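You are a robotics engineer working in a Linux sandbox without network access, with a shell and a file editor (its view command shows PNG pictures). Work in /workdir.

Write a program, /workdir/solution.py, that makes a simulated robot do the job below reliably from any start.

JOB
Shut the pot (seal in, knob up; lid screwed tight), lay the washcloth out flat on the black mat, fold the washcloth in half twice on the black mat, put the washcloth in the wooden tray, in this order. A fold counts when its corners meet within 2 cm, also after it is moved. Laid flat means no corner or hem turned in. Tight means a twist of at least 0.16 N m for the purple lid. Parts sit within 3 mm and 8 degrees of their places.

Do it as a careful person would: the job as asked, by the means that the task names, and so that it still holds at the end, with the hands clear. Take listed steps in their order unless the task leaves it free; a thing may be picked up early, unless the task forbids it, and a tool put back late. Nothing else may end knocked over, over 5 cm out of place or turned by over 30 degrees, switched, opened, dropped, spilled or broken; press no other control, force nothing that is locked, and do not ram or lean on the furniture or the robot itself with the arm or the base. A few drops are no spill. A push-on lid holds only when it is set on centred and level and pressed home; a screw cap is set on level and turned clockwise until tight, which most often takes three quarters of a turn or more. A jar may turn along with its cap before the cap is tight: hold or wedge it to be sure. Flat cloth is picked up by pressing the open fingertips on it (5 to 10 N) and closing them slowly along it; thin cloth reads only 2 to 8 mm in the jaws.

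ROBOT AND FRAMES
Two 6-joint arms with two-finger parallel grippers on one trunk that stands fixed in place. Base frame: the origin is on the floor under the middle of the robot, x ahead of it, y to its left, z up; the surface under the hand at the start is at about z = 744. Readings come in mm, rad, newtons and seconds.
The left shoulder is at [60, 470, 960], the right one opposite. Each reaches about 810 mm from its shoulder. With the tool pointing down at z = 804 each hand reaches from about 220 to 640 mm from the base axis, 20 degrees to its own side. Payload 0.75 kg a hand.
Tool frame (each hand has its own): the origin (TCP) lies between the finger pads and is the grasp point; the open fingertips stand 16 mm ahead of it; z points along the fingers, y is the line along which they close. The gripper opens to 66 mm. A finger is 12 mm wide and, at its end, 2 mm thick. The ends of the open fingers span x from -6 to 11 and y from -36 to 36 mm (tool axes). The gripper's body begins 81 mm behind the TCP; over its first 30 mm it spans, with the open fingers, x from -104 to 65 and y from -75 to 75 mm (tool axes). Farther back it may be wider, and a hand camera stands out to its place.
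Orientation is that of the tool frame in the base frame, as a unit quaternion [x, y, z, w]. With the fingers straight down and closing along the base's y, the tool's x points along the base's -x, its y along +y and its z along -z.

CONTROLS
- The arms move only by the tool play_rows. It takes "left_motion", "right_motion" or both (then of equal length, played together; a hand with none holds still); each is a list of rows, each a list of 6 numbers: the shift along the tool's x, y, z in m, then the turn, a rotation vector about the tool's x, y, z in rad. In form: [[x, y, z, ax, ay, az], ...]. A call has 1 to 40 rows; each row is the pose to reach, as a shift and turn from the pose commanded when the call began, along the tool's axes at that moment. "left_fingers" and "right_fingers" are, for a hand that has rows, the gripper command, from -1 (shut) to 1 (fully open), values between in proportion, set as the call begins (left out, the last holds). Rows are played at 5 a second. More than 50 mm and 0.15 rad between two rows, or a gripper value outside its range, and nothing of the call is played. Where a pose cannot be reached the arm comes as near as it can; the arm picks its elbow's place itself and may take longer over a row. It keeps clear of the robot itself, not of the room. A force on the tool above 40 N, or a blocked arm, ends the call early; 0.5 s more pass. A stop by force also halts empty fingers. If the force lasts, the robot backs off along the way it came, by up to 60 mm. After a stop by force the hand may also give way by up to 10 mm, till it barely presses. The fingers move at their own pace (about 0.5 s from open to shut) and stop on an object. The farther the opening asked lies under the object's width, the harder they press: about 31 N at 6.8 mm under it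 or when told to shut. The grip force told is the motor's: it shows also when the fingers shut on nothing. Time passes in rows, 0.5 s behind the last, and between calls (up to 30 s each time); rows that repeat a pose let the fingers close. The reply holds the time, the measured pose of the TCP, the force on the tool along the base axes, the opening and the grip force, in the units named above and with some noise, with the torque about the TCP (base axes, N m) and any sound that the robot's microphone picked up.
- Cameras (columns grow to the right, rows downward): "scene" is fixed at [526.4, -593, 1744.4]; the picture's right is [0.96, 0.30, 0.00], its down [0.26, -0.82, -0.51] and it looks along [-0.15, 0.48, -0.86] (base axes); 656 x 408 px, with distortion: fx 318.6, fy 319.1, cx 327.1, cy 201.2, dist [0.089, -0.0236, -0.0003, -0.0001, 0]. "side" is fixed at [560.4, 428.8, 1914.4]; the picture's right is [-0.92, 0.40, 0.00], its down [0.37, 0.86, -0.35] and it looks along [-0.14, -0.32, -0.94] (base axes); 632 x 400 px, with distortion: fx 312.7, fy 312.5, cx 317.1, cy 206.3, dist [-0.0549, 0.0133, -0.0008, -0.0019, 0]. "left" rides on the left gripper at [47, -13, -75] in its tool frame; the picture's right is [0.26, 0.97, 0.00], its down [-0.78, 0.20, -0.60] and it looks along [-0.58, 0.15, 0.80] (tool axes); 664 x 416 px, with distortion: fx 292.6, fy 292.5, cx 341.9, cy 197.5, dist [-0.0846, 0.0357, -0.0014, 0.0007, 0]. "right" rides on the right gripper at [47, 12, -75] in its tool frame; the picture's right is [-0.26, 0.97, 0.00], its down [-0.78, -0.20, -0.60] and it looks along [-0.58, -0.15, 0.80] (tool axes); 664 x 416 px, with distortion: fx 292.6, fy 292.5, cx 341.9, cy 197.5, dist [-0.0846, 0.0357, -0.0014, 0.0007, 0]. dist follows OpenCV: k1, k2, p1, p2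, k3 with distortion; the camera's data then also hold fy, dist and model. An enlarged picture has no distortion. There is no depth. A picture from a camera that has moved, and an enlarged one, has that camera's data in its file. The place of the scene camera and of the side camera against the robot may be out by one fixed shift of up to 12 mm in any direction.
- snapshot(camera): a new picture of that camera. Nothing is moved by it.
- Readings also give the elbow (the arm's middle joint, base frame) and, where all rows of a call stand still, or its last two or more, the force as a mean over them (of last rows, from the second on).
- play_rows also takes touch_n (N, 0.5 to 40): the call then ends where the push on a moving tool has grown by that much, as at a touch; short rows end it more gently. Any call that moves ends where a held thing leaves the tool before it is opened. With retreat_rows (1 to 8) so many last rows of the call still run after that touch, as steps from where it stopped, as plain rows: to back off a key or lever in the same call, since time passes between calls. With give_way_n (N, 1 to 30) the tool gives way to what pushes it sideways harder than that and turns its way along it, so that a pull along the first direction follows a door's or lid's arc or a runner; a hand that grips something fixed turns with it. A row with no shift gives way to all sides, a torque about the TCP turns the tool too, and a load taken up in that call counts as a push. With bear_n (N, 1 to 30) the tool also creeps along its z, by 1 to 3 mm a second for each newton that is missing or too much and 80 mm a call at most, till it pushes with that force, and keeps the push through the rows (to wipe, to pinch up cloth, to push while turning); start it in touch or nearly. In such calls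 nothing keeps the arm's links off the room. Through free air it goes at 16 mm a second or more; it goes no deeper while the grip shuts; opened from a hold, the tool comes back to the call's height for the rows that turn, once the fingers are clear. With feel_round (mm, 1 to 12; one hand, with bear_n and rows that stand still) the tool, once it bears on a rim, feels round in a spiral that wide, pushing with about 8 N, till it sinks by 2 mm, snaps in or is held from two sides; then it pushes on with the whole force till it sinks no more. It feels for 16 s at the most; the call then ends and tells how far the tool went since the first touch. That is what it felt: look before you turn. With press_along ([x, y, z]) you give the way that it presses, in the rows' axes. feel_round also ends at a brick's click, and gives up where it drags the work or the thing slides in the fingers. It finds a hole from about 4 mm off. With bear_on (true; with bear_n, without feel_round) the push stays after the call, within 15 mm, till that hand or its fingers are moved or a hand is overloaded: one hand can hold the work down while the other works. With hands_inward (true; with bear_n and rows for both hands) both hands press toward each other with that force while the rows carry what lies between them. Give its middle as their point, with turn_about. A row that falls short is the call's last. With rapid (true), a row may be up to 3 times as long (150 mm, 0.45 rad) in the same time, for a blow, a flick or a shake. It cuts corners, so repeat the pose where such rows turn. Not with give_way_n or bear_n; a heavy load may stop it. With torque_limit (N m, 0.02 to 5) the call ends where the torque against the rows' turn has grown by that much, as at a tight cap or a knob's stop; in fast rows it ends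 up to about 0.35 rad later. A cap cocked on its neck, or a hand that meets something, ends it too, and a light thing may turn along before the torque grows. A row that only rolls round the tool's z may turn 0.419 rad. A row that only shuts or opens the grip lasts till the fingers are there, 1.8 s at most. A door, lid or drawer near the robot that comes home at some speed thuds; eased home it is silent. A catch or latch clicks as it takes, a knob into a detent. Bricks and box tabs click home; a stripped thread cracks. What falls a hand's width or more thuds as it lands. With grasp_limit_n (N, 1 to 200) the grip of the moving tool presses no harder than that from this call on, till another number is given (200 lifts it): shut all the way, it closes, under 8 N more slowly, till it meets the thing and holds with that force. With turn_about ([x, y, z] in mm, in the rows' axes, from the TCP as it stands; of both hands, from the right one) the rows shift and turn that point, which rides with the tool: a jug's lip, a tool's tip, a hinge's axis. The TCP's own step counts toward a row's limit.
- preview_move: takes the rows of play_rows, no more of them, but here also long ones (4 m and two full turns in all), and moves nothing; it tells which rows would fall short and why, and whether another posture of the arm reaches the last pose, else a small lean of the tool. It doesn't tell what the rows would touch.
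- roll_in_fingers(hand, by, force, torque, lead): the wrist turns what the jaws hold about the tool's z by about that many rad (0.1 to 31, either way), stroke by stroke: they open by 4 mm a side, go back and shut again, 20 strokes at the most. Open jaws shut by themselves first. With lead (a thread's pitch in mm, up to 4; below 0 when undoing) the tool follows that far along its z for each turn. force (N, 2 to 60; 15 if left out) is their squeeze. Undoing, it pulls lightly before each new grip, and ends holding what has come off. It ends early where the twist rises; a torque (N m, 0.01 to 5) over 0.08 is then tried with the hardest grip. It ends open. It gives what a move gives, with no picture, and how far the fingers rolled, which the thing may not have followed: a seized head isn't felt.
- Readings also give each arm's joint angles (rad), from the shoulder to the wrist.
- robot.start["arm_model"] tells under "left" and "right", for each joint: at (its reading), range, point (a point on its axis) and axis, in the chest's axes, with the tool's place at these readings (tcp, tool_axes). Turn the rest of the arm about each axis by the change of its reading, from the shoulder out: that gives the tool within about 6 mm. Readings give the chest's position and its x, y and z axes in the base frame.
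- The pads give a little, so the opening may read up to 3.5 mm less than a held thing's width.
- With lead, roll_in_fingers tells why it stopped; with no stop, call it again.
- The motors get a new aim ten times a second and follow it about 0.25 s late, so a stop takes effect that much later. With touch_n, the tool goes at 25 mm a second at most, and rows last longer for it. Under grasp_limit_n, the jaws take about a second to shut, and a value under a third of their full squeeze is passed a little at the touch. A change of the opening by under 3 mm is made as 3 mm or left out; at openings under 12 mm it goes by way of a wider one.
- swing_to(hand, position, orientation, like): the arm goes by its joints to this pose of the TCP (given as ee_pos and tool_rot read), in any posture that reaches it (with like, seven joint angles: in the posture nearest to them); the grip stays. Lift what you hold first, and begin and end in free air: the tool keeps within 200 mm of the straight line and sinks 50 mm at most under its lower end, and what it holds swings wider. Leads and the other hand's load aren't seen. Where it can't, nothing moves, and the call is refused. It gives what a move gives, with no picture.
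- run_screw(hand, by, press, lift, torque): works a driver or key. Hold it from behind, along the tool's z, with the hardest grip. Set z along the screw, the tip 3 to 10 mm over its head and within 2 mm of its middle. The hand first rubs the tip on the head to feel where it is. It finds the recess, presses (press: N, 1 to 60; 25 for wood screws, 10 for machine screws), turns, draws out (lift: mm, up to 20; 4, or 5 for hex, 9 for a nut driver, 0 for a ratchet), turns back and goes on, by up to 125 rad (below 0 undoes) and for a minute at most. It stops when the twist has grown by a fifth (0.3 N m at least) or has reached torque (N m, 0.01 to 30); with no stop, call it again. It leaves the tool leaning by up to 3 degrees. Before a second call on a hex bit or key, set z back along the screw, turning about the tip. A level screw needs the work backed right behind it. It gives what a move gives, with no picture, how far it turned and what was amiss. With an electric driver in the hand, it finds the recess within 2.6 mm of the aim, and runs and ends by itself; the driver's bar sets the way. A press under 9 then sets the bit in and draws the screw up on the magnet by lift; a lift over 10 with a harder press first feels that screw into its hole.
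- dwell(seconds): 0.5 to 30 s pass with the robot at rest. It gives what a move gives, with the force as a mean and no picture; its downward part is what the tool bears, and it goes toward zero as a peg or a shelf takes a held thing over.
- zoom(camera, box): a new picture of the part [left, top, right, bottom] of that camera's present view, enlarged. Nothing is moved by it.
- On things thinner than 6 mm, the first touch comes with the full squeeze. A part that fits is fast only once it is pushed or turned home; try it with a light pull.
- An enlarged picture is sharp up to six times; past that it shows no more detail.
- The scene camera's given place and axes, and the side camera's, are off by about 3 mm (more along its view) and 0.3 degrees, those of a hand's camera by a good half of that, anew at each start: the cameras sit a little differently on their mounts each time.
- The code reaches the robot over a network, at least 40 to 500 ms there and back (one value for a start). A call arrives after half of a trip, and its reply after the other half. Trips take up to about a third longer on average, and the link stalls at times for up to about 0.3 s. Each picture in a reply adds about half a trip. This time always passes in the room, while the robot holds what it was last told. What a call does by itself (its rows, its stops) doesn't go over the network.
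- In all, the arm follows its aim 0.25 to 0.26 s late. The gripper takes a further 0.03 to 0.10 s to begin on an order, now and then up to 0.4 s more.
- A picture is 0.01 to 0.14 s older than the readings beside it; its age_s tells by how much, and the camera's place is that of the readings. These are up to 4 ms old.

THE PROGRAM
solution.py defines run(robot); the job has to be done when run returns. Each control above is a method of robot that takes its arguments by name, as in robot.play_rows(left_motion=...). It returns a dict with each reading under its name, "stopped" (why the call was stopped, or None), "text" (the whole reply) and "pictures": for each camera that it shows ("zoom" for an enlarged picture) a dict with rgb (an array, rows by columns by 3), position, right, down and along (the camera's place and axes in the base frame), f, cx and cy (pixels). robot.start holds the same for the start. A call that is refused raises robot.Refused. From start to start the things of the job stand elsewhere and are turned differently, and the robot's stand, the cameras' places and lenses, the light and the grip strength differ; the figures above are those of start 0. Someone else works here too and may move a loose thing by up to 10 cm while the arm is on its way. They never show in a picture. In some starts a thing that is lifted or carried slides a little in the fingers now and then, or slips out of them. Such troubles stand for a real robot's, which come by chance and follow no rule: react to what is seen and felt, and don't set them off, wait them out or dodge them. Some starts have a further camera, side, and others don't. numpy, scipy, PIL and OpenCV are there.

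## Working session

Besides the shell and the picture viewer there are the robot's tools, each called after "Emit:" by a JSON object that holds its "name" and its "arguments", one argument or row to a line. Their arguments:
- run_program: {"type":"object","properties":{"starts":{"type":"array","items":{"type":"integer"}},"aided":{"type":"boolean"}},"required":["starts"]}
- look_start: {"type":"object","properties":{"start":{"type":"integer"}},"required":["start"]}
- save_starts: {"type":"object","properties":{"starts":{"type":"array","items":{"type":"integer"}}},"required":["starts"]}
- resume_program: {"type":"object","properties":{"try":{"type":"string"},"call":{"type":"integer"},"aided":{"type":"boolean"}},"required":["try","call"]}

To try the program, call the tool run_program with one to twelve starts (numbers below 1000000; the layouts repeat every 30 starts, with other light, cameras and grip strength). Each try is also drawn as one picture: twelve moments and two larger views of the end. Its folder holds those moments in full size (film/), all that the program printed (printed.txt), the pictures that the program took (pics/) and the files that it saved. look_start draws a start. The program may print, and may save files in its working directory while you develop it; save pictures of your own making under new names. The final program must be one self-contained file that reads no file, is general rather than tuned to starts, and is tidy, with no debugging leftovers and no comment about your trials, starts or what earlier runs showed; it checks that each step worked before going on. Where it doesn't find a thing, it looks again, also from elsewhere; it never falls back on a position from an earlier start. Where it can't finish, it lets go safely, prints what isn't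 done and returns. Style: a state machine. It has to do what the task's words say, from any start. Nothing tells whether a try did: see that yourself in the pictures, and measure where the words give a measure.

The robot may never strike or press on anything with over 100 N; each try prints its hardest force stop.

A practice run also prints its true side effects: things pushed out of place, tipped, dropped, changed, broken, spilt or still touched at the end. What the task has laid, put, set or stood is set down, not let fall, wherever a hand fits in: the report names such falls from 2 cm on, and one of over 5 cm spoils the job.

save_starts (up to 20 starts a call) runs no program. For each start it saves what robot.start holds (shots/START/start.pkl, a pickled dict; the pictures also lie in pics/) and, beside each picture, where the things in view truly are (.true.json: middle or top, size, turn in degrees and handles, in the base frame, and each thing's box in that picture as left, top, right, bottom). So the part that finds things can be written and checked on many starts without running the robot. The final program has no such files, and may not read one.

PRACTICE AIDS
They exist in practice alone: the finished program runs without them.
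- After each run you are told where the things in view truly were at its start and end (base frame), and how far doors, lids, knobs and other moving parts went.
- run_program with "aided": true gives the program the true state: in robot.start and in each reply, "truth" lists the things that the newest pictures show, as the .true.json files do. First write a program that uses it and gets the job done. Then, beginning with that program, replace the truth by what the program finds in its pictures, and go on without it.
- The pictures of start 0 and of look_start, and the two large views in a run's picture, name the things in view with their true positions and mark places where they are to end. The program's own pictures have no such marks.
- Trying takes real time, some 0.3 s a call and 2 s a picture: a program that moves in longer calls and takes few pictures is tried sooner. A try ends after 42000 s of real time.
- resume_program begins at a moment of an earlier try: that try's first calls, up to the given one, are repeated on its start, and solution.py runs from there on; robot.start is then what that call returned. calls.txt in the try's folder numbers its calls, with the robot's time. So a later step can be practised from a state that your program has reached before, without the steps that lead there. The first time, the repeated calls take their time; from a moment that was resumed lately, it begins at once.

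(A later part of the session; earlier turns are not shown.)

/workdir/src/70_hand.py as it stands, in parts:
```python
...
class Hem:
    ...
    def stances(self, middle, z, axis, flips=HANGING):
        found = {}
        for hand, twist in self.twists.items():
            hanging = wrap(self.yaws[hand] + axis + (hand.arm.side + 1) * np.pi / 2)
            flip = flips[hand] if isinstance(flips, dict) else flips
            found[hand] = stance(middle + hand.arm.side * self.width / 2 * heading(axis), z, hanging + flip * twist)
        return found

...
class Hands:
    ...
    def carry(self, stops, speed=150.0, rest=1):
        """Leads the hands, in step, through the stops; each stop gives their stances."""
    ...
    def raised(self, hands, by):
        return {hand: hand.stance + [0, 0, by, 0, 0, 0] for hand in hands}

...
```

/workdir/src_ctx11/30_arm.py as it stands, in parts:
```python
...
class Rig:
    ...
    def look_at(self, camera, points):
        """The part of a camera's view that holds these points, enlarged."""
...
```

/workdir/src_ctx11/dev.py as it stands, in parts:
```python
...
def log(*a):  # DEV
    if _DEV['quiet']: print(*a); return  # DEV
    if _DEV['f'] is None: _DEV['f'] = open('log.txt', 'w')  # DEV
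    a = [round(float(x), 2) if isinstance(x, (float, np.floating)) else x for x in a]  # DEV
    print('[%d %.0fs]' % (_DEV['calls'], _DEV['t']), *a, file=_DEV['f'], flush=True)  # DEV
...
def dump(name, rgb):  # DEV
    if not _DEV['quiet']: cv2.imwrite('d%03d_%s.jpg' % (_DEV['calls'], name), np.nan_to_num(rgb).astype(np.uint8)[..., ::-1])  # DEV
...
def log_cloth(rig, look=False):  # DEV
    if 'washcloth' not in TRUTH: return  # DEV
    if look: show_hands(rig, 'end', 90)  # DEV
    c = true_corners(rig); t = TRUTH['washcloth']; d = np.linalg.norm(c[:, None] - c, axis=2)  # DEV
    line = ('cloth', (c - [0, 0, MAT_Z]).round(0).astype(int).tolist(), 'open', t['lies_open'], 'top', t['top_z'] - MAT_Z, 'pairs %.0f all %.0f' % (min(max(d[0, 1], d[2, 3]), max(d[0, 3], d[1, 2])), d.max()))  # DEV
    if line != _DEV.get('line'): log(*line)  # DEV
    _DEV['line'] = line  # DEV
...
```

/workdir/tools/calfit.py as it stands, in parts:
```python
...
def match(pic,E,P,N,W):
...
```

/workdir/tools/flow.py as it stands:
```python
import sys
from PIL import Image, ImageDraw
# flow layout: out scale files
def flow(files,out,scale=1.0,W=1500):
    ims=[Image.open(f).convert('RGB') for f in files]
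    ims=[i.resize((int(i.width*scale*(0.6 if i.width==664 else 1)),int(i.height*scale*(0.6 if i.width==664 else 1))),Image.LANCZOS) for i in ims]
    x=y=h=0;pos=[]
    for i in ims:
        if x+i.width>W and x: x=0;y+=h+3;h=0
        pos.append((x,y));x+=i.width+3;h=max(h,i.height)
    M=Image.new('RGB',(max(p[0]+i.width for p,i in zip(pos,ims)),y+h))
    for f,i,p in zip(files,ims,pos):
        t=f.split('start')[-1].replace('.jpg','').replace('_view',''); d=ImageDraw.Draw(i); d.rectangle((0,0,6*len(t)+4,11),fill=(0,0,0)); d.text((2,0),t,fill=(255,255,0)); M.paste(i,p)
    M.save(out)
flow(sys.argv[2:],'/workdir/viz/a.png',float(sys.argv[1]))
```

Emit:
{"name": "run_program", "arguments": {
  "starts": [0,1,2,3,5,6,8,9,12,17,23,24],
  "aided": true
}}

```text
start 0: the program ran to its end; ended at 508 s after 267 calls; force stops 0; side effects: washcloth is still touched; picture: runs/099_start0/film.png
truly, at the start (base frame, mm): body butter pot middle [329.0, 371.0, 766.0], turned -95.0 degrees; white seal middle [410.0, 619.0, 746.0], turned 43.0 degrees; purple lid middle [315.0, 464.0, 750.0], turned -130.0 degrees; washcloth middle [557.0, 480.0, 757.0], its own corners [[566.0, 472.0, 741.0], [602.0, 387.0, 741.0], [498.0, 544.0, 741.0], [534.0, 624.0, 746.0]], 30% lying open; black mat top [490.0, 50.0, 744.0], turned -90.0 degrees; cloth tray top [495.0, -363.0, 746.0], turned -90.0 degrees
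truly, at the end (base frame, mm): body butter pot middle [329.0, 371.0, 766.0], turned -95.0 degrees; white seal middle [410.0, 619.0, 746.0], turned 43.0 degrees; purple lid middle [315.0, 464.0, 750.0], turned -130.0 degrees; washcloth middle [568.0, 50.0, 751.0], its own corners [[446.0, 85.0, 752.0], [598.0, -133.0, 775.0], [450.0, 32.0, 749.0], [648.0, 171.0, 745.0]], 47% lying open; black mat top [490.0, 50.0, 744.0], turned -90.0 degrees; cloth tray top [495.0, -363.0, 746.0], turned -90.0 degrees; wooden tray middle [495.0, -363.0, 754.0], turned -90.0 degrees
fold_twice: the cloth slipped or the hand was stopped

start 1: the program ran to its end; ended at 486 s after 245 calls; force stops 0; side effects: washcloth is still touched; picture: runs/099_start1/film.png
truly, at the start (base frame, mm): body butter pot middle [445.0, 289.0, 766.0], turned -64.0 degrees; white seal middle [361.0, 307.0, 746.0], turned -175.0 degrees; purple lid middle [412.0, 507.0, 750.0], turned -92.0 degrees; washcloth middle [627.0, 368.0, 763.0], its own corners [[663.0, 378.0, 741.0], [699.0, 279.0, 749.0], [511.0, 372.0, 741.0], [567.0, 477.0, 741.0]], 26% lying open; black mat top [540.0, 0.0, 744.0], turned -90.0 degrees; cloth tray top [532.0, -413.0, 746.0], turned -75.0 degrees
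truly, at the end (base frame, mm): body butter pot middle [445.0, 289.0, 766.0], turned -64.0 degrees; white seal middle [361.0, 307.0, 746.0], turned -175.0 degrees; purple lid middle [412.0, 507.0, 750.0], turned -92.0 degrees; washcloth middle [599.0, 7.0, 752.0], its own corners [[474.0, -8.0, 745.0], [647.0, -178.0, 768.0], [500.0, 41.0, 759.0], [664.0, 184.0, 752.0]], 48% lying open; black mat top [540.0, 0.0, 744.0], turned -90.0 degrees; cloth tray top [532.0, -413.0, 746.0], turned -75.0 degrees; wooden tray middle [532.0, -413.0, 754.0], turned -75.0 degrees

start 2: the program ran to its end; ended at 495 s after 266 calls; force stops 0; side effects: none; picture: runs/099_start2/film.png
truly, at the start (base frame, mm): body butter pot middle [317.0, 628.0, 766.0], turned -85.0 degrees; white seal middle [350.0, 352.0, 746.0], turned 7.0 degrees; purple lid middle [325.0, 471.0, 750.0], turned 90.0 degrees; washcloth middle [563.0, 427.0, 763.0], its own corners [[598.0, 436.0, 748.0], [598.0, 324.0, 752.0], [485.0, 411.0, 744.0], [493.0, 538.0, 746.0]], 24% lying open; black mat top [490.0, 50.0, 744.0], turned -90.0 degrees; cloth tray top [509.0, -322.0, 746.0], turned -94.0 degrees
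truly, at the end (base frame, mm): body butter pot middle [317.0, 628.0, 766.0], turned -85.0 degrees; white seal middle [350.0, 352.0, 746.0], turned 7.0 degrees; purple lid middle [325.0, 471.0, 750.0], turned 90.0 degrees; washcloth middle [407.0, 41.0, 746.0], its own corners [[458.0, 196.0, 745.0], [478.0, -93.0, 746.0], [475.0, -115.0, 745.0], [481.0, 173.0, 755.0]], 53% lying open; black mat top [490.0, 50.0, 744.0], turned -90.0 degrees; cloth tray top [509.0, -322.0, 746.0], turned -94.0 degrees
lay: the cloth slipped or the hand was stopped
judge_cloth: from close by the cloth does not look as it did
fold_once: the first fold is not neat

start 3: the program ran to its end; ended at 490 s after 284 calls; force stops 0; side effects: washcloth is still touched; picture: runs/099_start3/film.png
truly, at the start (base frame, mm): body butter pot middle [446.0, 355.0, 766.0], turned 69.0 degrees; white seal middle [415.0, 537.0, 746.0], turned -52.0 degrees; purple lid middle [506.0, 480.0, 751.0], turned 1.0 degrees; washcloth middle [615.0, 383.0, 757.0], its own corners [[627.0, 353.0, 745.0], [673.0, 286.0, 741.0], [544.0, 415.0, 745.0], [616.0, 527.0, 743.0]], 33% lying open; black mat top [590.0, 0.0, 744.0], turned -90.0 degrees; cloth tray top [541.0, -382.0, 746.0], turned -90.0 degrees
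truly, at the end (base frame, mm): body butter pot middle [446.0, 355.0, 766.0], turned 69.0 degrees; white seal middle [415.0, 537.0, 746.0], turned -52.0 degrees; purple lid middle [503.0, 479.0, 750.0], turned 3.0 degrees; washcloth middle [610.0, -9.0, 750.0], its own corners [[478.0, -76.0, 745.0], [672.0, -161.0, 759.0], [514.0, 41.0, 746.0], [629.0, 106.0, 759.0]], 49% lying open; black mat top [590.0, 0.0, 744.0], turned -90.0 degrees; cloth tray top [541.0, -382.0, 746.0], turned -90.0 degrees; wooden tray middle [541.0, -382.0, 754.0], turned -90.0 degrees
stretch: the hand did not get to the cloth
fold_twice: the hand did not get to the cloth

start 5: the program ran to its end; ended at 486 s after 287 calls; force stops 0; side effects: none; picture: runs/099_start5/film.png
truly, at the start (base frame, mm): body butter pot middle [383.0, 323.0, 766.0], turned -111.0 degrees; white seal middle [490.0, 378.0, 746.0], turned 61.0 degrees; purple lid middle [498.0, 569.0, 750.0], turned 11.0 degrees; washcloth middle [660.0, 394.0, 758.0], its own corners [[692.0, 398.0, 742.0], [716.0, 312.0, 741.0], [614.0, 452.0, 741.0], [624.0, 522.0, 741.0]], 30% lying open; black mat top [590.0, 50.0, 744.0], turned -90.0 degrees; cloth tray top [661.0, -351.0, 746.0], turned -107.0 degrees
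truly, at the end (base frame, mm): body butter pot middle [383.0, 323.0, 766.0], turned -111.0 degrees; white seal middle [490.0, 378.0, 746.0], turned 61.0 degrees; purple lid middle [498.0, 569.0, 750.0], turned 11.0 degrees; washcloth middle [556.0, 12.0, 745.0], its own corners [[412.0, 157.0, 750.0], [703.0, 155.0, 746.0], [701.0, -137.0, 745.0], [414.0, -117.0, 745.0]], 98% lying open; black mat top [590.0, 50.0, 744.0], turned -90.0 degrees; cloth tray top [661.0, -351.0, 746.0], turned -107.0 degrees
stow: the folds have come apart
stretch: the cloth is out of reach

start 6: the program ran to its end; ended at 513 s after 305 calls; force stops 0; side effects: none; picture: runs/099_start6/film.png
truly, at the start (base frame, mm): body butter pot middle [339.0, 287.0, 766.0], turned 37.0 degrees; white seal middle [325.0, 370.0, 746.0], turned 32.0 degrees; purple lid middle [331.0, 462.0, 750.0], turned 60.0 degrees; washcloth middle [572.0, 396.0, 761.0], its own corners [[605.0, 395.0, 743.0], [622.0, 312.0, 747.0], [533.0, 378.0, 741.0], [511.0, 536.0, 752.0]], 26% lying open; black mat top [490.0, 0.0, 744.0], turned -90.0 degrees; cloth tray top [465.0, -400.0, 746.0], turned -85.0 degrees
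truly, at the end (base frame, mm): body butter pot middle [339.0, 287.0, 766.0], turned 37.0 degrees; white seal middle [325.0, 370.0, 746.0], turned 32.0 degrees; purple lid middle [331.0, 462.0, 750.0], turned 60.0 degrees; washcloth middle [469.0, 11.0, 747.0], its own corners [[338.0, -143.0, 745.0], [332.0, 141.0, 745.0], [568.0, 164.0, 745.0], [611.0, -115.0, 756.0]], 90% lying open; black mat top [490.0, 0.0, 744.0], turned -90.0 degrees; cloth tray top [465.0, -400.0, 746.0], turned -85.0 degrees; wooden tray middle [465.0, -400.0, 754.0], turned -85.0 degrees
fold_twice: the cloth slipped or the hand was stopped
trail: the hand did not get to the cloth
trail: from close by the cloth does not look as it did
stretch: the cloth is out of reach
judge_cloth: the fingers closed on nothing

start 8: the program ran to its end; ended at 513 s after 265 calls; force stops 0; side effects: washcloth is still touched; picture: runs/099_start8/film.png
truly, at the start (base frame, mm): body butter pot middle [383.0, 267.0, 766.0], turned -100.0 degrees; white seal middle [280.0, 385.0, 746.0], turned -117.0 degrees; purple lid middle [347.0, 530.0, 750.0], turned -71.0 degrees; washcloth middle [474.0, 392.0, 758.0], its own corners [[512.0, 395.0, 743.0], [551.0, 297.0, 748.0], [422.0, 443.0, 741.0], [424.0, 530.0, 748.0]], 29% lying open; black mat top [440.0, 0.0, 744.0], turned -90.0 degrees; cloth tray top [482.0, -371.0, 746.0], turned -93.0 degrees
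truly, at the end (base frame, mm): body butter pot middle [383.0, 267.0, 766.0], turned -100.0 degrees; white seal middle [280.0, 385.0, 746.0], turned -117.0 degrees; purple lid middle [347.0, 530.0, 750.0], turned -71.0 degrees; washcloth middle [481.0, 52.0, 756.0], its own corners [[480.0, 63.0, 750.0], [289.0, 21.0, 745.0], [444.0, 1.0, 745.0], [647.0, 121.0, 753.0]], 49% lying open; black mat top [440.0, 0.0, 744.0], turned -90.0 degrees; cloth tray top [482.0, -371.0, 746.0], turned -93.0 degrees; wooden tray middle [482.0, -371.0, 754.0], turned -93.0 degrees

start 9: the program ran to its end; ended at 496 s after 247 calls; force stops 0; side effects: washcloth is still touched; picture: runs/099_start9/film.png
truly, at the start (base frame, mm): body butter pot middle [306.0, 319.0, 766.0], turned -93.0 degrees; white seal middle [394.0, 351.0, 746.0], turned 6.0 degrees; purple lid middle [368.0, 487.0, 750.0], turned 169.0 degrees; washcloth middle [550.0, 413.0, 762.0], its own corners [[563.0, 410.0, 741.0], [593.0, 322.0, 746.0], [496.0, 465.0, 741.0], [568.0, 547.0, 744.0]], 24% lying open; black mat top [490.0, 50.0, 744.0], turned -90.0 degrees; cloth tray top [534.0, -301.0, 746.0], turned -90.0 degrees
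truly, at the end (base frame, mm): body butter pot middle [306.0, 319.0, 766.0], turned -93.0 degrees; white seal middle [394.0, 351.0, 746.0], turned 6.0 degrees; purple lid middle [368.0, 487.0, 750.0], turned 169.0 degrees; washcloth middle [491.0, -21.0, 754.0], its own corners [[350.0, 41.0, 746.0], [367.0, 28.0, 750.0], [597.0, 0.0, 750.0], [518.0, -66.0, 771.0]], 39% lying open; black mat top [490.0, 50.0, 744.0], turned -90.0 degrees; cloth tray top [534.0, -301.0, 746.0], turned -90.0 degrees; wooden tray middle [534.0, -301.0, 754.0], turned -90.0 degrees
judge_cloth: the cloth is out of reach

start 12: the program ran to its end; ended at 502 s after 265 calls; force stops 0; side effects: washcloth is still touched; picture: runs/099_start12/film.png
truly, at the start (base frame, mm): body butter pot middle [391.0, 278.0, 766.0], turned 90.0 degrees; white seal middle [386.0, 436.0, 746.0], turned -82.0 degrees; purple lid middle [470.0, 508.0, 750.0], turned -61.0 degrees; washcloth middle [575.0, 326.0, 755.0], its own corners [[622.0, 331.0, 745.0], [620.0, 248.0, 741.0], [535.0, 310.0, 741.0], [547.0, 486.0, 742.0]], 36% lying open; black mat top [540.0, 0.0, 744.0], turned -90.0 degrees; cloth tray top [584.0, -380.0, 746.0], turned -85.0 degrees
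truly, at the end (base frame, mm): body butter pot middle [391.0, 278.0, 766.0], turned 90.0 degrees; white seal middle [386.0, 436.0, 746.0], turned -82.0 degrees; purple lid middle [470.0, 508.0, 750.0], turned -61.0 degrees; washcloth middle [616.0, -23.0, 750.0], its own corners [[643.0, -220.0, 754.0], [587.0, -11.0, 746.0], [663.0, 154.0, 760.0], [464.0, -12.0, 765.0]], 67% lying open; black mat top [540.0, 0.0, 744.0], turned -90.0 degrees; cloth tray top [584.0, -380.0, 746.0], turned -85.0 degrees; wooden tray middle [584.0, -380.0, 754.0], turned -85.0 degrees
fold_once: the first fold is not neat
stretch: no second corner trails

start 17: the program ran to its end; ended at 499 s after 255 calls; force stops 0; side effects: none; picture: runs/099_start17/film.png
truly, at the start (base frame, mm): body butter pot middle [381.0, 340.0, 766.0], turned 1.0 degrees; white seal middle [367.0, 270.0, 746.0], turned -107.0 degrees; purple lid middle [412.0, 439.0, 750.0], turned 103.0 degrees; washcloth middle [634.0, 390.0, 760.0], its own corners [[635.0, 375.0, 741.0], [657.0, 295.0, 741.0], [556.0, 441.0, 741.0], [628.0, 523.0, 742.0]], 27% lying open; black mat top [540.0, 0.0, 744.0], turned -90.0 degrees; cloth tray top [494.0, -378.0, 746.0], turned -89.0 degrees
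truly, at the end (base frame, mm): body butter pot middle [381.0, 340.0, 766.0], turned 1.0 degrees; white seal middle [367.0, 270.0, 746.0], turned -107.0 degrees; purple lid middle [412.0, 439.0, 750.0], turned 103.0 degrees; washcloth middle [482.0, 7.0, 747.0], its own corners [[631.0, -135.0, 745.0], [358.0, -121.0, 745.0], [345.0, 117.0, 762.0], [609.0, 147.0, 755.0]], 94% lying open; black mat top [540.0, 0.0, 744.0], turned -90.0 degrees; cloth tray top [494.0, -378.0, 746.0], turned -89.0 degrees
stretch: the cloth slipped or the hand was stopped
stretch: the cloth is out of reach

start 23: the program ran to its end; ended at 508 s after 261 calls; force stops 0; side effects: washcloth is still touched; picture: runs/099_start23/film.png
truly, at the start (base frame, mm): body butter pot middle [316.0, 413.0, 766.0], turned -118.0 degrees; white seal middle [238.0, 442.0, 746.0], turned -86.0 degrees; purple lid middle [277.0, 526.0, 750.0], turned -117.0 degrees; washcloth middle [508.0, 464.0, 760.0], its own corners [[530.0, 458.0, 741.0], [565.0, 387.0, 741.0], [420.0, 462.0, 742.0], [456.0, 606.0, 743.0]], 32% lying open; black mat top [440.0, 100.0, 744.0], turned -90.0 degrees; cloth tray top [457.0, -309.0, 746.0], turned -98.0 degrees; wooden tray middle [457.0, -309.0, 754.0], turned -98.0 degrees
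truly, at the end (base frame, mm): body butter pot middle [316.0, 413.0, 766.0], turned -118.0 degrees; white seal middle [238.0, 442.0, 746.0], turned -86.0 degrees; purple lid middle [277.0, 526.0, 750.0], turned -117.0 degrees; washcloth middle [468.0, 98.0, 755.0], its own corners [[556.0, 218.0, 745.0], [439.0, 95.0, 745.0], [330.0, -35.0, 745.0], [497.0, 51.0, 777.0]], 35% lying open; black mat top [440.0, 100.0, 744.0], turned -90.0 degrees; cloth tray top [457.0, -309.0, 746.0], turned -98.0 degrees; wooden tray middle [457.0, -309.0, 754.0], turned -98.0 degrees
stretch: no second corner trails
stretch: the cloth is out of reach

start 24: the program ran to its end; ended at 506 s after 317 calls; force stops 0; side effects: none; picture: runs/099_start24/film.png
truly, at the start (base frame, mm): body butter pot middle [332.0, 393.0, 766.0], turned -32.0 degrees; white seal middle [302.0, 480.0, 746.0], turned 97.0 degrees; purple lid middle [416.0, 602.0, 750.0], turned 58.0 degrees; washcloth middle [567.0, 470.0, 764.0], its own corners [[575.0, 477.0, 741.0], [606.0, 374.0, 748.0], [503.0, 510.0, 741.0], [573.0, 600.0, 745.0]], 23% lying open; black mat top [490.0, 100.0, 744.0], turned -90.0 degrees; cloth tray top [522.0, -302.0, 746.0], turned -96.0 degrees
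truly, at the end (base frame, mm): body butter pot middle [332.0, 393.0, 766.0], turned -32.0 degrees; white seal middle [302.0, 480.0, 746.0], turned 97.0 degrees; purple lid middle [416.0, 602.0, 750.0], turned 58.0 degrees; washcloth middle [413.0, 38.0, 751.0], its own corners [[492.0, 102.0, 745.0], [496.0, 92.0, 747.0], [467.0, 113.0, 745.0], [461.0, 85.0, 747.0]], 25% lying open; black mat top [490.0, 100.0, 744.0], turned -90.0 degrees; cloth tray top [522.0, -302.0, 746.0], turned -96.0 degrees
fold_twice: the second fold is not neat
```

```bash
cd /workdir; python3 tools/summ.py 099
```

```text
099_start0 t@27 L288 s@42 lay@65 [o1.0 g10] EMPTY@82 lay@92 [o0.97 g8] lay@111 [o0.98 g8] 
   F1@122 l3.1 r8.2 [p14 g6] F2@147 l7.4 r7.8 mv-6.5 !the_cloth_slipped_or_the_h@167 STOP@169( the held thing left the ) t@179 L324 s@194 lay@217 [o0.58 g9] t@229 L358 s@244 lay@267 HALT lay 508s
099_start1 t@27 L252 t@52 R312 s@67 lay@90 [o0.94 g7] t@101 L358 s@116 lay@139 [o0.6 g24] t@150 L356 s@165 lay@188 [o0.54 g25] t@199 L356 s@214 EMPTY@236 lay@245 HALT lay 486s
099_start12 t@27 L338 s@42 lay@65 [o0.99 g6] 
   F1@76 l2.6 r6.7 [p29 g16] !the_first_fold_is_not_neat@101 t@110 L210 t@135 R304 s@150 lay@173 [o0.5 g25] t@184 R378 s@199 !no_second_corner_trails@216 t@227 R328 s@242 lay@265 HALT lay 502s
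099_start17 t@27 L308 s@42 STOP@53( the held thing left the ) !the_cloth_slipped_or_the_h@53 t@65 R346 s@80 lay@103 [o0.78 g4] t@115 R340 s@130 !the_cloth_is_out_of_reach@147 t@158 R328 s@173 lay@196 OOR@201 [o0.48 g8] t@207 R334 s@222 lay@245 OOR@250 [o0.94 g5] HALT judge_cloth 499s
099_start2 t@27 EMPTY@34 L312 s@50 lay@73 [o0.98 g11] lay@93 STOP@95( the held thing left the ) !the_cloth_slipped_or_the_h@95 EMPTY@113 !from_close_by_the_cloth_do@119 t@130 R354 s@145 lay@168 [o0.99 g12] EMPTY@185 EMPTY@194 lay@203 [o1.0 g9] lay@222 [o0.99 g7] 
   F1@233 l3.6 r2.9 [p34 g10] !the_first_fold_is_not_neat@258 HALT judge_cloth 493s
099_start23 t@27 L292 s@42 lay@65 [o1.0 g9] lay@84 [o0.99 g10] lay@103 [o0.9 g10] EMPTY@120 lay@130 OOR@135 [o0.98 g12] lay@149 [o0.9 g7] t@160 L340 s@175 !no_second_corner_trails@192 t@203 L310 s@218 !the_cloth_is_out_of_reach@235 t@246 L318 s@261 HALT stretch 508s
099_start24 t@27 L334 s@42 lay@65 OOR@71 [o0.8 g5] lay@85 [o0.99 g5] 
   F1@96 l8.3 r4.3 [p14 g3] F2@121 l3.2 r2.2 mv19.0 [A38 g4] !the_second_fold_is_not_nea@155 t@164 L238 t@189 L336 s@204 lay@227 [o0.99 g9] lay@246 [o0.98 g6] 
   F1@257 l3.2 r2.9 [p10 g4] F2@282 l3.6 r5.0 mv10.4 [A36 g8] stow@317 HALT stow 504s
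099_start3 t@27 L306 s@42 EMPTY@64 OOR@71 !the_hand_did_not_get_to_th@71 t@82 L324 s@97 lay@120 [o0.98 g10] lay@139 [o0.99 g7] 
   F1@150 l2.6 r2.6 [p16 g7] F2@175 OOR@188 !the_hand_did_not_get_to_th@188 OOR@191 t@197 L302 s@212 lay@235 [o0.61 g25] t@246 L342 s@261 lay@284 HALT lay 490s
099_start5 t@27 L296 s@42 lay@65 [o0.98 g7] 
   F1@76 l2.7 r3.7 [p6 g5] F2@101 l3.1 r8.2 mv9.7 [A26 g12] stow@135 r3.7 [A24 g12] !the_folds_have_come_apart@163 t@171 R290 s@186 !the_cloth_is_out_of_reach@203 t@214 R214 t@239 L344 s@254 lay@277 [o0.98 g14] HALT judge_cloth 485s
099_start6 t@27 L314 s@42 lay@65 [o0.99 g5] 
   F1@77 l2.9 r2.9 [p15 g6] F2@102 l7.5 r7.3 mvFals OOR@122 !the_cloth_slipped_or_the_h@122 OOR@124 OOR@126 OOR@128 OOR@130 t@134 OOR@136 OOR@137 !the_hand_did_not_get_to_th@137 t@146 L140 t@171 !from_close_by_the_cloth_do@175 t@184 L294 s@199 !the_cloth_is_out_of_reach@216 t@227 R304 s@242 lay@265 [o0.94 g7] EMPTY@282 EMPTY@291 EMPTY@299 !the_fingers_closed_on_noth@302 HALT find_cloth 513s
099_start8 t@27 L300 s@42 lay@65 [o0.71 g12] t@76 L346 s@91 lay@114 [o0.9 g15] lay@133 [o0.91 g8] lay@152 [o0.91 g8] lay@171 [o0.92 g5] lay@190 [o0.95 g8] t@201 L344 s@216 lay@239 [o0.59 g2] t@250 L354 s@265 HALT stretch 513s
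099_start9 t@27 L316 s@42 lay@65 [o0.88 g10] lay@84 [o0.95 g7] lay@103 OOR@108 [o0.99 g7] lay@122 [o0.97 g10] lay@141 [o0.98 g9] t@152 L362 s@167 lay@190 OOR@195 [o0.75 g16] !the_cloth_is_out_of_reach@204 lay@221 [o0.83 g4] t@232 R330 s@247 HALT stretch 496s
```

```bash
cd /workdir
G="REL flat\|REL fold1" ./lg 099 | cut -c1-130; python3 tools/flow.py 0.5 runs/099_start{0,12,2,24,3,5,6}/d*fold1.jpg
```

```text
== runs/099_start0/
[124 226s] REL flat 0 1 2 3 BR [613,-142,1] TR-BR [-290,5,0] BL [606,146,9] TL-BL [-289,4,-6]
[143 257s] REL fold1 BR [478,-101,7] TR-BR [-2,0,-1] BL [472,186,11] TL-BL [5,9,-10]
== runs/099_start1/
== runs/099_start12/
[78 136s] REL flat 0 1 2 3 BR [626,-162,9] TR-BR [-279,37,-8] BL [645,128,2] TL-BL [-290,20,6]
[97 166s] REL fold1 BR [462,-107,13] TR-BR [16,24,-2] BL [479,187,5] TL-BL [-8,15,-4]
== runs/099_start17/
== runs/099_start2/
[235 447s] REL flat 1 2 3 0 BR [625,-130,1] TR-BR [-294,-13,2] BL [618,160,1] TL-BL [-289,-24,6]
[254 480s] REL fold1 BR [481,-90,2] TR-BR [-3,-22,-1] BL [461,199,1] TL-BL [23,-23,10]
== runs/099_start23/
== runs/099_start24/
[98 169s] REL flat 0 1 2 3 BR [625,-98,14] TR-BR [-292,11,-8] BL [627,193,1] TL-BL [-290,9,0]
[117 197s] REL fold1 BR [478,-104,15] TR-BR [-2,1,-14] BL [477,190,4] TL-BL [2,1,-1]
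[259 432s] REL flat 3 0 1 2 BR [620,-89,1] TR-BR [-295,-5,4] BL [625,198,1] TL-BL [-296,-3,3]
[278 460s] REL fold1 BR [478,-91,4] TR-BR [0,-10,1] BL [474,196,2] TL-BL [0,-1,-1]
== runs/099_start3/
[152 262s] REL flat 1 0 3 2 BR [701,-141,5] TR-BR [-292,-10,0] BL [700,146,3] TL-BL [-286,-14,-2]
[171 290s] REL fold1 BR [539,-100,7] TR-BR [0,-2,-6] BL [536,189,14] TL-BL [-14,-5,-6]
== runs/099_start5/
[78 133s] REL flat 1 0 3 2 BR [680,-145,4] TR-BR [-287,1,6] BL [690,145,1] TL-BL [-296,0,9]
[97 162s] REL fold1 BR [523,-102,5] TR-BR [-1,-4,-4] BL [527,194,2] TL-BL [-2,-4,-1]
== runs/099_start6/
[79 134s] REL flat 0 1 2 3 BR [631,-135,1] TR-BR [-294,-16,4] BL [612,149,14] TL-BL [-289,-10,-13]
[98 163s] REL fold1 BR [480,-105,2] TR-BR [-3,3,-1] BL [472,187,15] TL-BL [-1,5,-14]
== runs/099_start8/
== runs/099_start9/
```

View /workdir/viz/a.png

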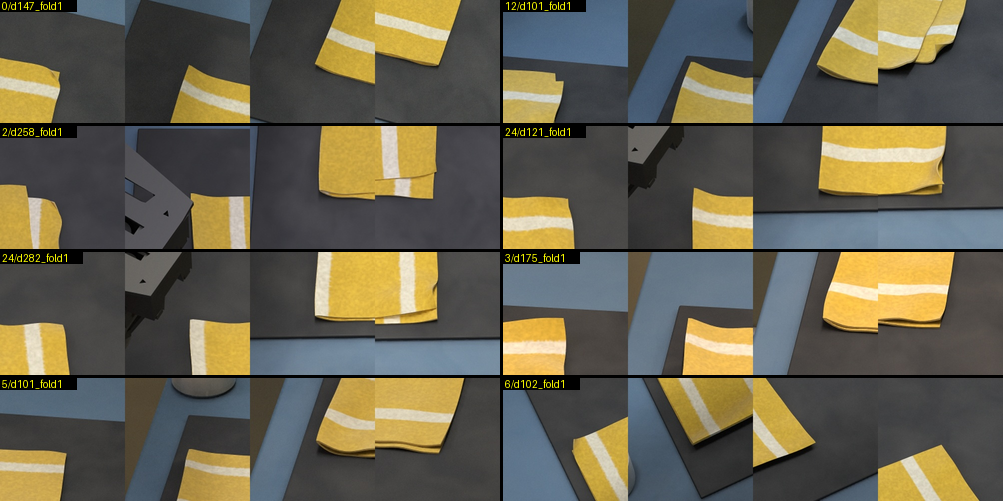

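```bash
cd /workdir && cat > tools/rng.sh <<'E'
#!/bin/bash
# rng.sh RUN start:from:to[:glob] ... -> file names
r=$1; shift
for p in "$@"; do IFS=: read s a b g <<< "$p"; ls /workdir/runs/${r}_start$s/d*${g}*.jpg | awk -v a=$a -v b=$b -F/ '{k=substr($5,2,3)+0; if(k>=a && k<=b) print}'; done
E
chmod +x tools/rng.sh; python3 tools/flow.py 0.55 $(tools/rng.sh 099 1:118:150 1:180:199 0:208:229 | grep -v peek)
```

```text
(no output)
```

View /workdir/viz/a.png

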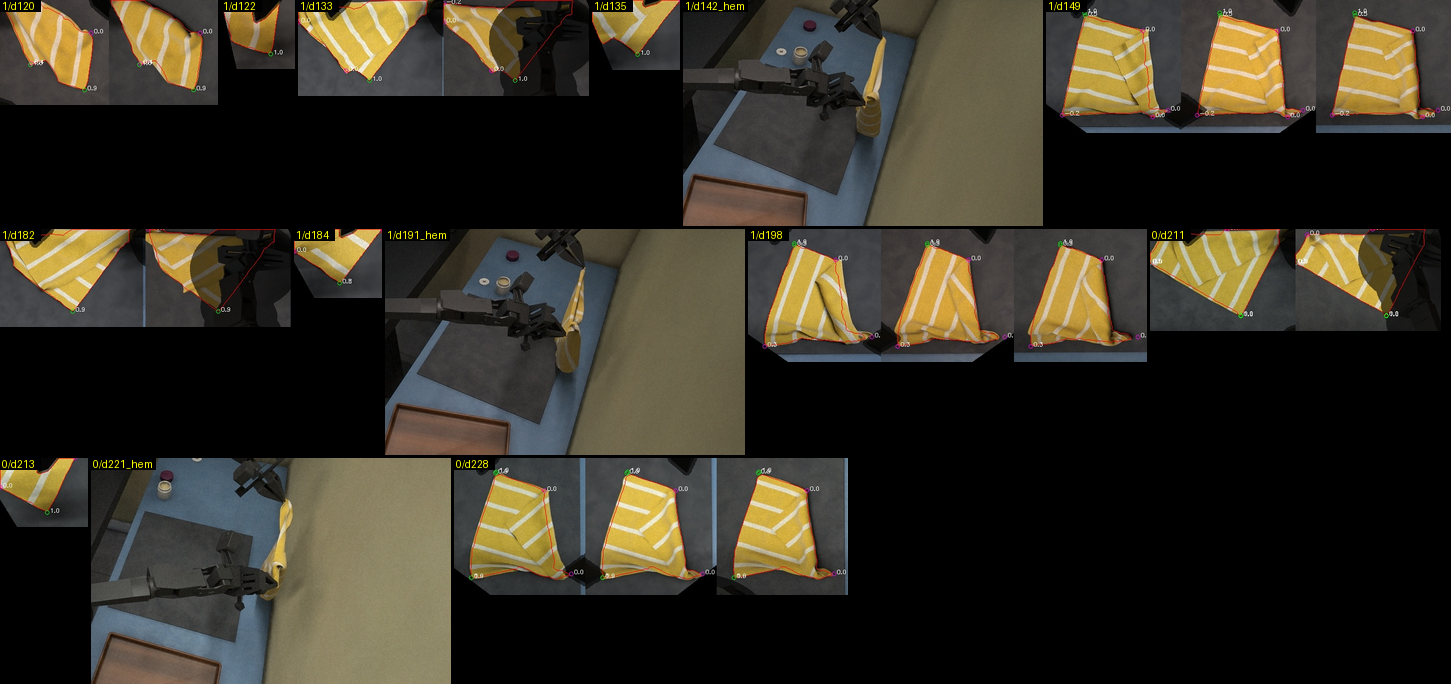

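```bash
cd /workdir && python3 tools/flow.py 1.3 $(tools/rng.sh 099 1:120:141) ; awk '/^\[11[6-9] |^\[1[2-4][0-9] /' runs/099_start1/log.txt | grep "landed\|carried\|cloth" | cut -c1-150 | head -24
```

```text
[116 223s]   carried left 2.0 [661.8 164.9  17.5] off [-2.  -7.2 -2.5] yaw -47.25 tilt 30.98
[120 227s] cloth [[493, 22, 10], [400, -56, 6], [466, 90, 1], [682, 168, 1]] open 0.43 top 44.0 pairs 230 all 360
[124 237s]   landed right [405.3 -54.5   1.2] off [2.1 2.4 1.2] yaw -57.93 lean [2.3 1.5] roll 2.28 [ -9.2 -11.   16. ]
[126 238s] cloth [[493, 22, 11], [411, -47, 12], [466, 90, 1], [682, 168, 1]] open 0.43 top 44.0 pairs 230 all 346
[127 244s]   carried left 2.0 [322.9 175.9 279.2] off [-1.5  1.8 -0.8] yaw 1.28 tilt 0.41
[127 244s]   carried right 1.5 [ 322.3 -164.8  279.4] off [-2.1 -0.9 -0.6] yaw -9.4 tilt 0.59
[128 248s]   carried left 2.0 [664.1 172.6  21.7] off [-0.3 -1.4  1.7] yaw 1.28 tilt 30.62
[128 248s]   carried right 1.5 [ 662.7 -159.8   17.1] off [-1.7  4.1 -2.9] yaw -9.4 tilt 27.18
[133 255s] cloth [[472, -5, 1], [654, -161, 23], [492, 57, 1], [677, 188, 1]] open 0.49 top 31.0 pairs 241 all 350
[135 260s] cloth [[472, -5, 1], [655, -161, 23], [492, 57, 1], [677, 188, 1]] open 0.49 top 31.0 pairs 241 all 350
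[137 264s]   landed left [480.8  -4.7   1.2] off [ 1.6 -0.9 -1.3] yaw -82.87 lean [  4.9 -16.7] roll 2.07 [-10.5  10.3   9.3]
[139 266s] cloth [[490, -1, 1], [655, -161, 23], [490, 56, 1], [676, 192, 1]] open 0.48 top 30.0 pairs 231 all 354
[141 275s]   carried left 1.3 [709.5 133.3 318.4] off [-30.9  -6.7  -1.6] yaw -90.0 tilt 68.75
[141 275s]   carried right 1.3 [ 725.6 -128.7  322.8] off [-14.9  11.3   2.8] yaw 90.0 tilt 68.95
[143 282s]   carried left 1.5 [376.8 139.1  10.2] off [ 6.4 -0.9  2.2] yaw -136.46 tilt 1.34
[143 282s]   carried right 1.3 [ 375.9 -137.2   10.6] off [5.4 2.8 2.6] yaw 138.01 tilt 0.62
[149 290s] cloth [[373, 146, 1], [368, -137, 21], [539, 12, 2], [634, 85, 2]] open 0.6 top 28.0 pairs 268 all 347
[149 290s] STATE judge_cloth 4
```

View /workdir/viz/a.png

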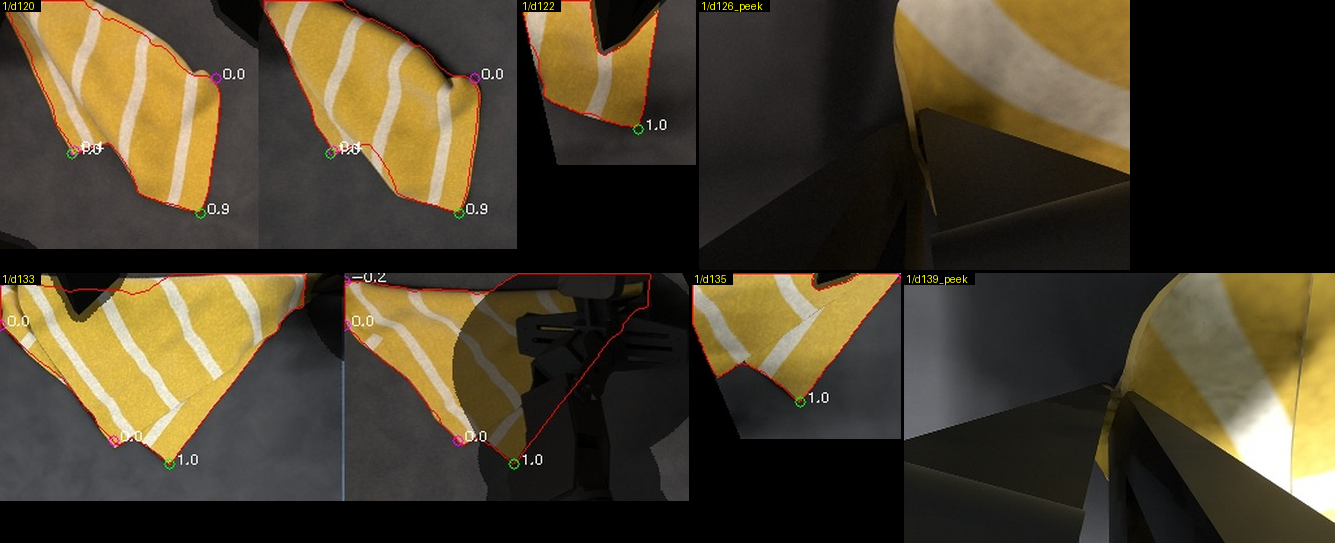

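```bash
cd /workdir && cat > exp/t1.py <<'E'
def experiment(job):
    self = job.cloth; hands, hem, rig = self.hands, self.hem, self.rig
    log('hem', hem.width, hem.sides.values(), np.degrees(list(hem.twists.values())), [h.arm.name for h in hem.sides])
    def at(axis, dr=0.0, z=330, x=420):
        st = hem.stances(np.array([x, 20.0]), z, axis); st[self.right][3] += dr; return st
    def shot(name):
        box = np.array([h.place + [dx, 0, dz] for h in hands.both for dx in (-30, 30) for dz in (20, -320)])
        dump(name, rig.look_at('scene', box).rgb[:, 100:564]); log_cloth(rig)
    hands.carry([hands.raised(hands.both, 120), at(np.pi / 2)], rest=3); shot('a')
    hands.carry([at(0.75)], rest=3); shot('b')
    hands.carry([at(0.75, -np.pi / 2)], rest=3); shot('c')
    hands.carry([at(np.pi / 2, -np.pi), at(1.0, -np.pi * 0.85)], rest=3); shot('d')
    hands.carry([at(np.pi / 2, -np.pi), at(np.pi / 2), at(0.75)], rest=3); shot('e')
E
./mk 'peek=1' exp/t1.py
```

```text
(no output)
```

Emit:
{"name": "resume_program", "arguments": {
  "try": "099_start1",
  "call": 140,
  "aided": true
}}

```text
start 1: the program ran to its end; ended at 299 s after 11 calls; force stops 0; side effects: washcloth is still touched; picture: runs/100_start1/film.png
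truly, at the start (base frame, mm): body butter pot middle [445.0, 289.0, 766.0], turned -64.0 degrees; white seal middle [361.0, 307.0, 746.0], turned -175.0 degrees; purple lid middle [412.0, 507.0, 750.0], turned -92.0 degrees; washcloth middle [627.0, 368.0, 763.0], its own corners [[663.0, 378.0, 741.0], [699.0, 279.0, 749.0], [511.0, 372.0, 741.0], [567.0, 477.0, 741.0]], 26% lying open; black mat top [540.0, 0.0, 744.0], turned -90.0 degrees; cloth tray top [532.0, -413.0, 746.0], turned -75.0 degrees
truly, at the end (base frame, mm): body butter pot middle [445.0, 289.0, 766.0], turned -64.0 degrees; white seal middle [361.0, 307.0, 746.0], turned -175.0 degrees; purple lid middle [412.0, 507.0, 750.0], turned -92.0 degrees; washcloth middle [417.0, 2.0, 960.0], its own corners [[515.0, 104.0, 1073.0], [320.0, -93.0, 1083.0], [420.0, -44.0, 854.0], [490.0, 95.0, 804.0]], 11% lying open; black mat top [540.0, 0.0, 744.0], turned -90.0 degrees; cloth tray top [532.0, -413.0, 746.0], turned -75.0 degrees
```

```bash
cd /workdir && G="hem\|cloth\|Error\|resumed" ./v 100 0.62
```

```text
== runs/100_start1/
[140 267s] resumed (np.float64(0.10000000000002274), '/workdir/runs/099_start1/ck_140_lay.pkl')
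[140 267s] hem 280.0 dict_values([np.float64(1.0), np.float64(1.0)]) [46.5 48. ] ['left', 'right']
[142 273s] cloth [[416, 154, 328], [415, -121, 337], [433, -141, 102], [414, 129, 59]] open 0.12 top 337.0 pairs 270 all 374
[144 277s] cloth [[518, 108, 329], [316, -81, 335], [314, -99, 98], [504, 97, 64]] open 0.13 top 339.0 pairs 266 all 375
[146 282s] cloth [[519, 108, 323], [318, -72, 337], [320, -122, 95], [489, 94, 52]] open 0.12 top 337.0 pairs 273 all 380
[148 286s] cloth [[489, 128, 332], [342, -89, 337], [346, -107, 69], [471, 139, 61]] open 0.09 top 342.0 pairs 272 all 381
[151 298s] cloth [[519, 114, 329], [324, -83, 339], [425, -43, 109], [495, 104, 60]] open 0.12 top 339.0 pairs 270 all 377
```

View /workdir/viz/a.png

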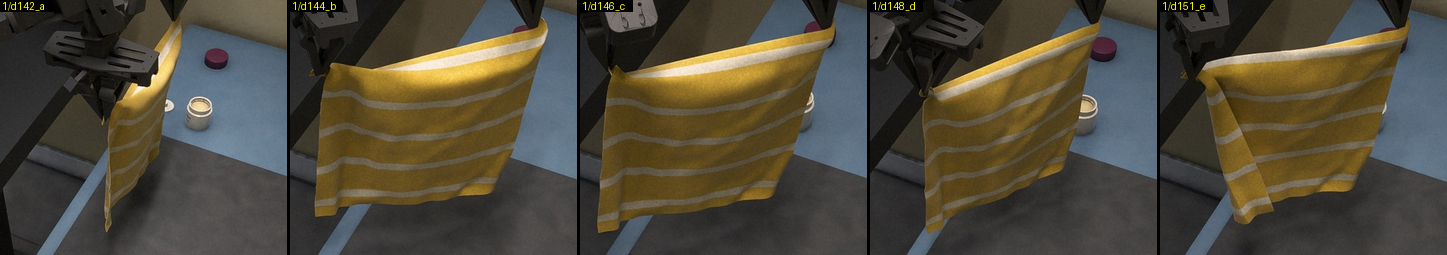

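```bash
cd /workdir
cat > tools/lastview.py <<'E'
# lastview.py RUN scale start:state ... : first panel of the view that ends each such state
import sys,re,glob
from PIL import Image, ImageDraw
run,scale=sys.argv[1],float(sys.argv[2]); rows=[]
for a in sys.argv[3:]:
    s,want=a.split(':'); d='/workdir/runs/%s_start%s/'%(run,s); state=''; row=[]
    for l in open(d+'log.txt'):
        m=re.match(r'\[(\d+) \d+s\] (\w+) ?(\w*)',l)
        if not m: continue
        if m[2]=='STATE': state=m[3]
        if m[2]=='sheet' and re.match(want,state):
            f=sorted(x for x in glob.glob(d+'d*view.jpg') if int(x[-12:-9])<=int(m[1]))[-1]
            i=Image.open(f); n=3 if i.width>1.9*i.height or i.width>700 else 2
            i=i.crop((0,0,i.width//n,i.height)); i=i.resize((int(i.width*scale),int(i.height*scale)),Image.LANCZOS); ImageDraw.Draw(i).text((2,0),s+'/'+m[1],fill=(255,255,0)); row.append(i)
    rows+=row
x=y=h=0;pos=[]
for i in rows:
    if x+i.width>1500: x=0;y+=h+2;h=0
    pos.append((x,y));x+=i.width+2;h=max(h,i.height)
M=Image.new('RGB',(max(p[0]+i.width for p,i in zip(pos,rows)),y+h))
for i,p in zip(rows,pos): M.paste(i,p)
M.save('/workdir/viz/a.png')
E
python3 tools/lastview.py 099 0.8 8:lay 9:lay 23:lay 2:lay 0:lay
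```

```text
(no output)
```

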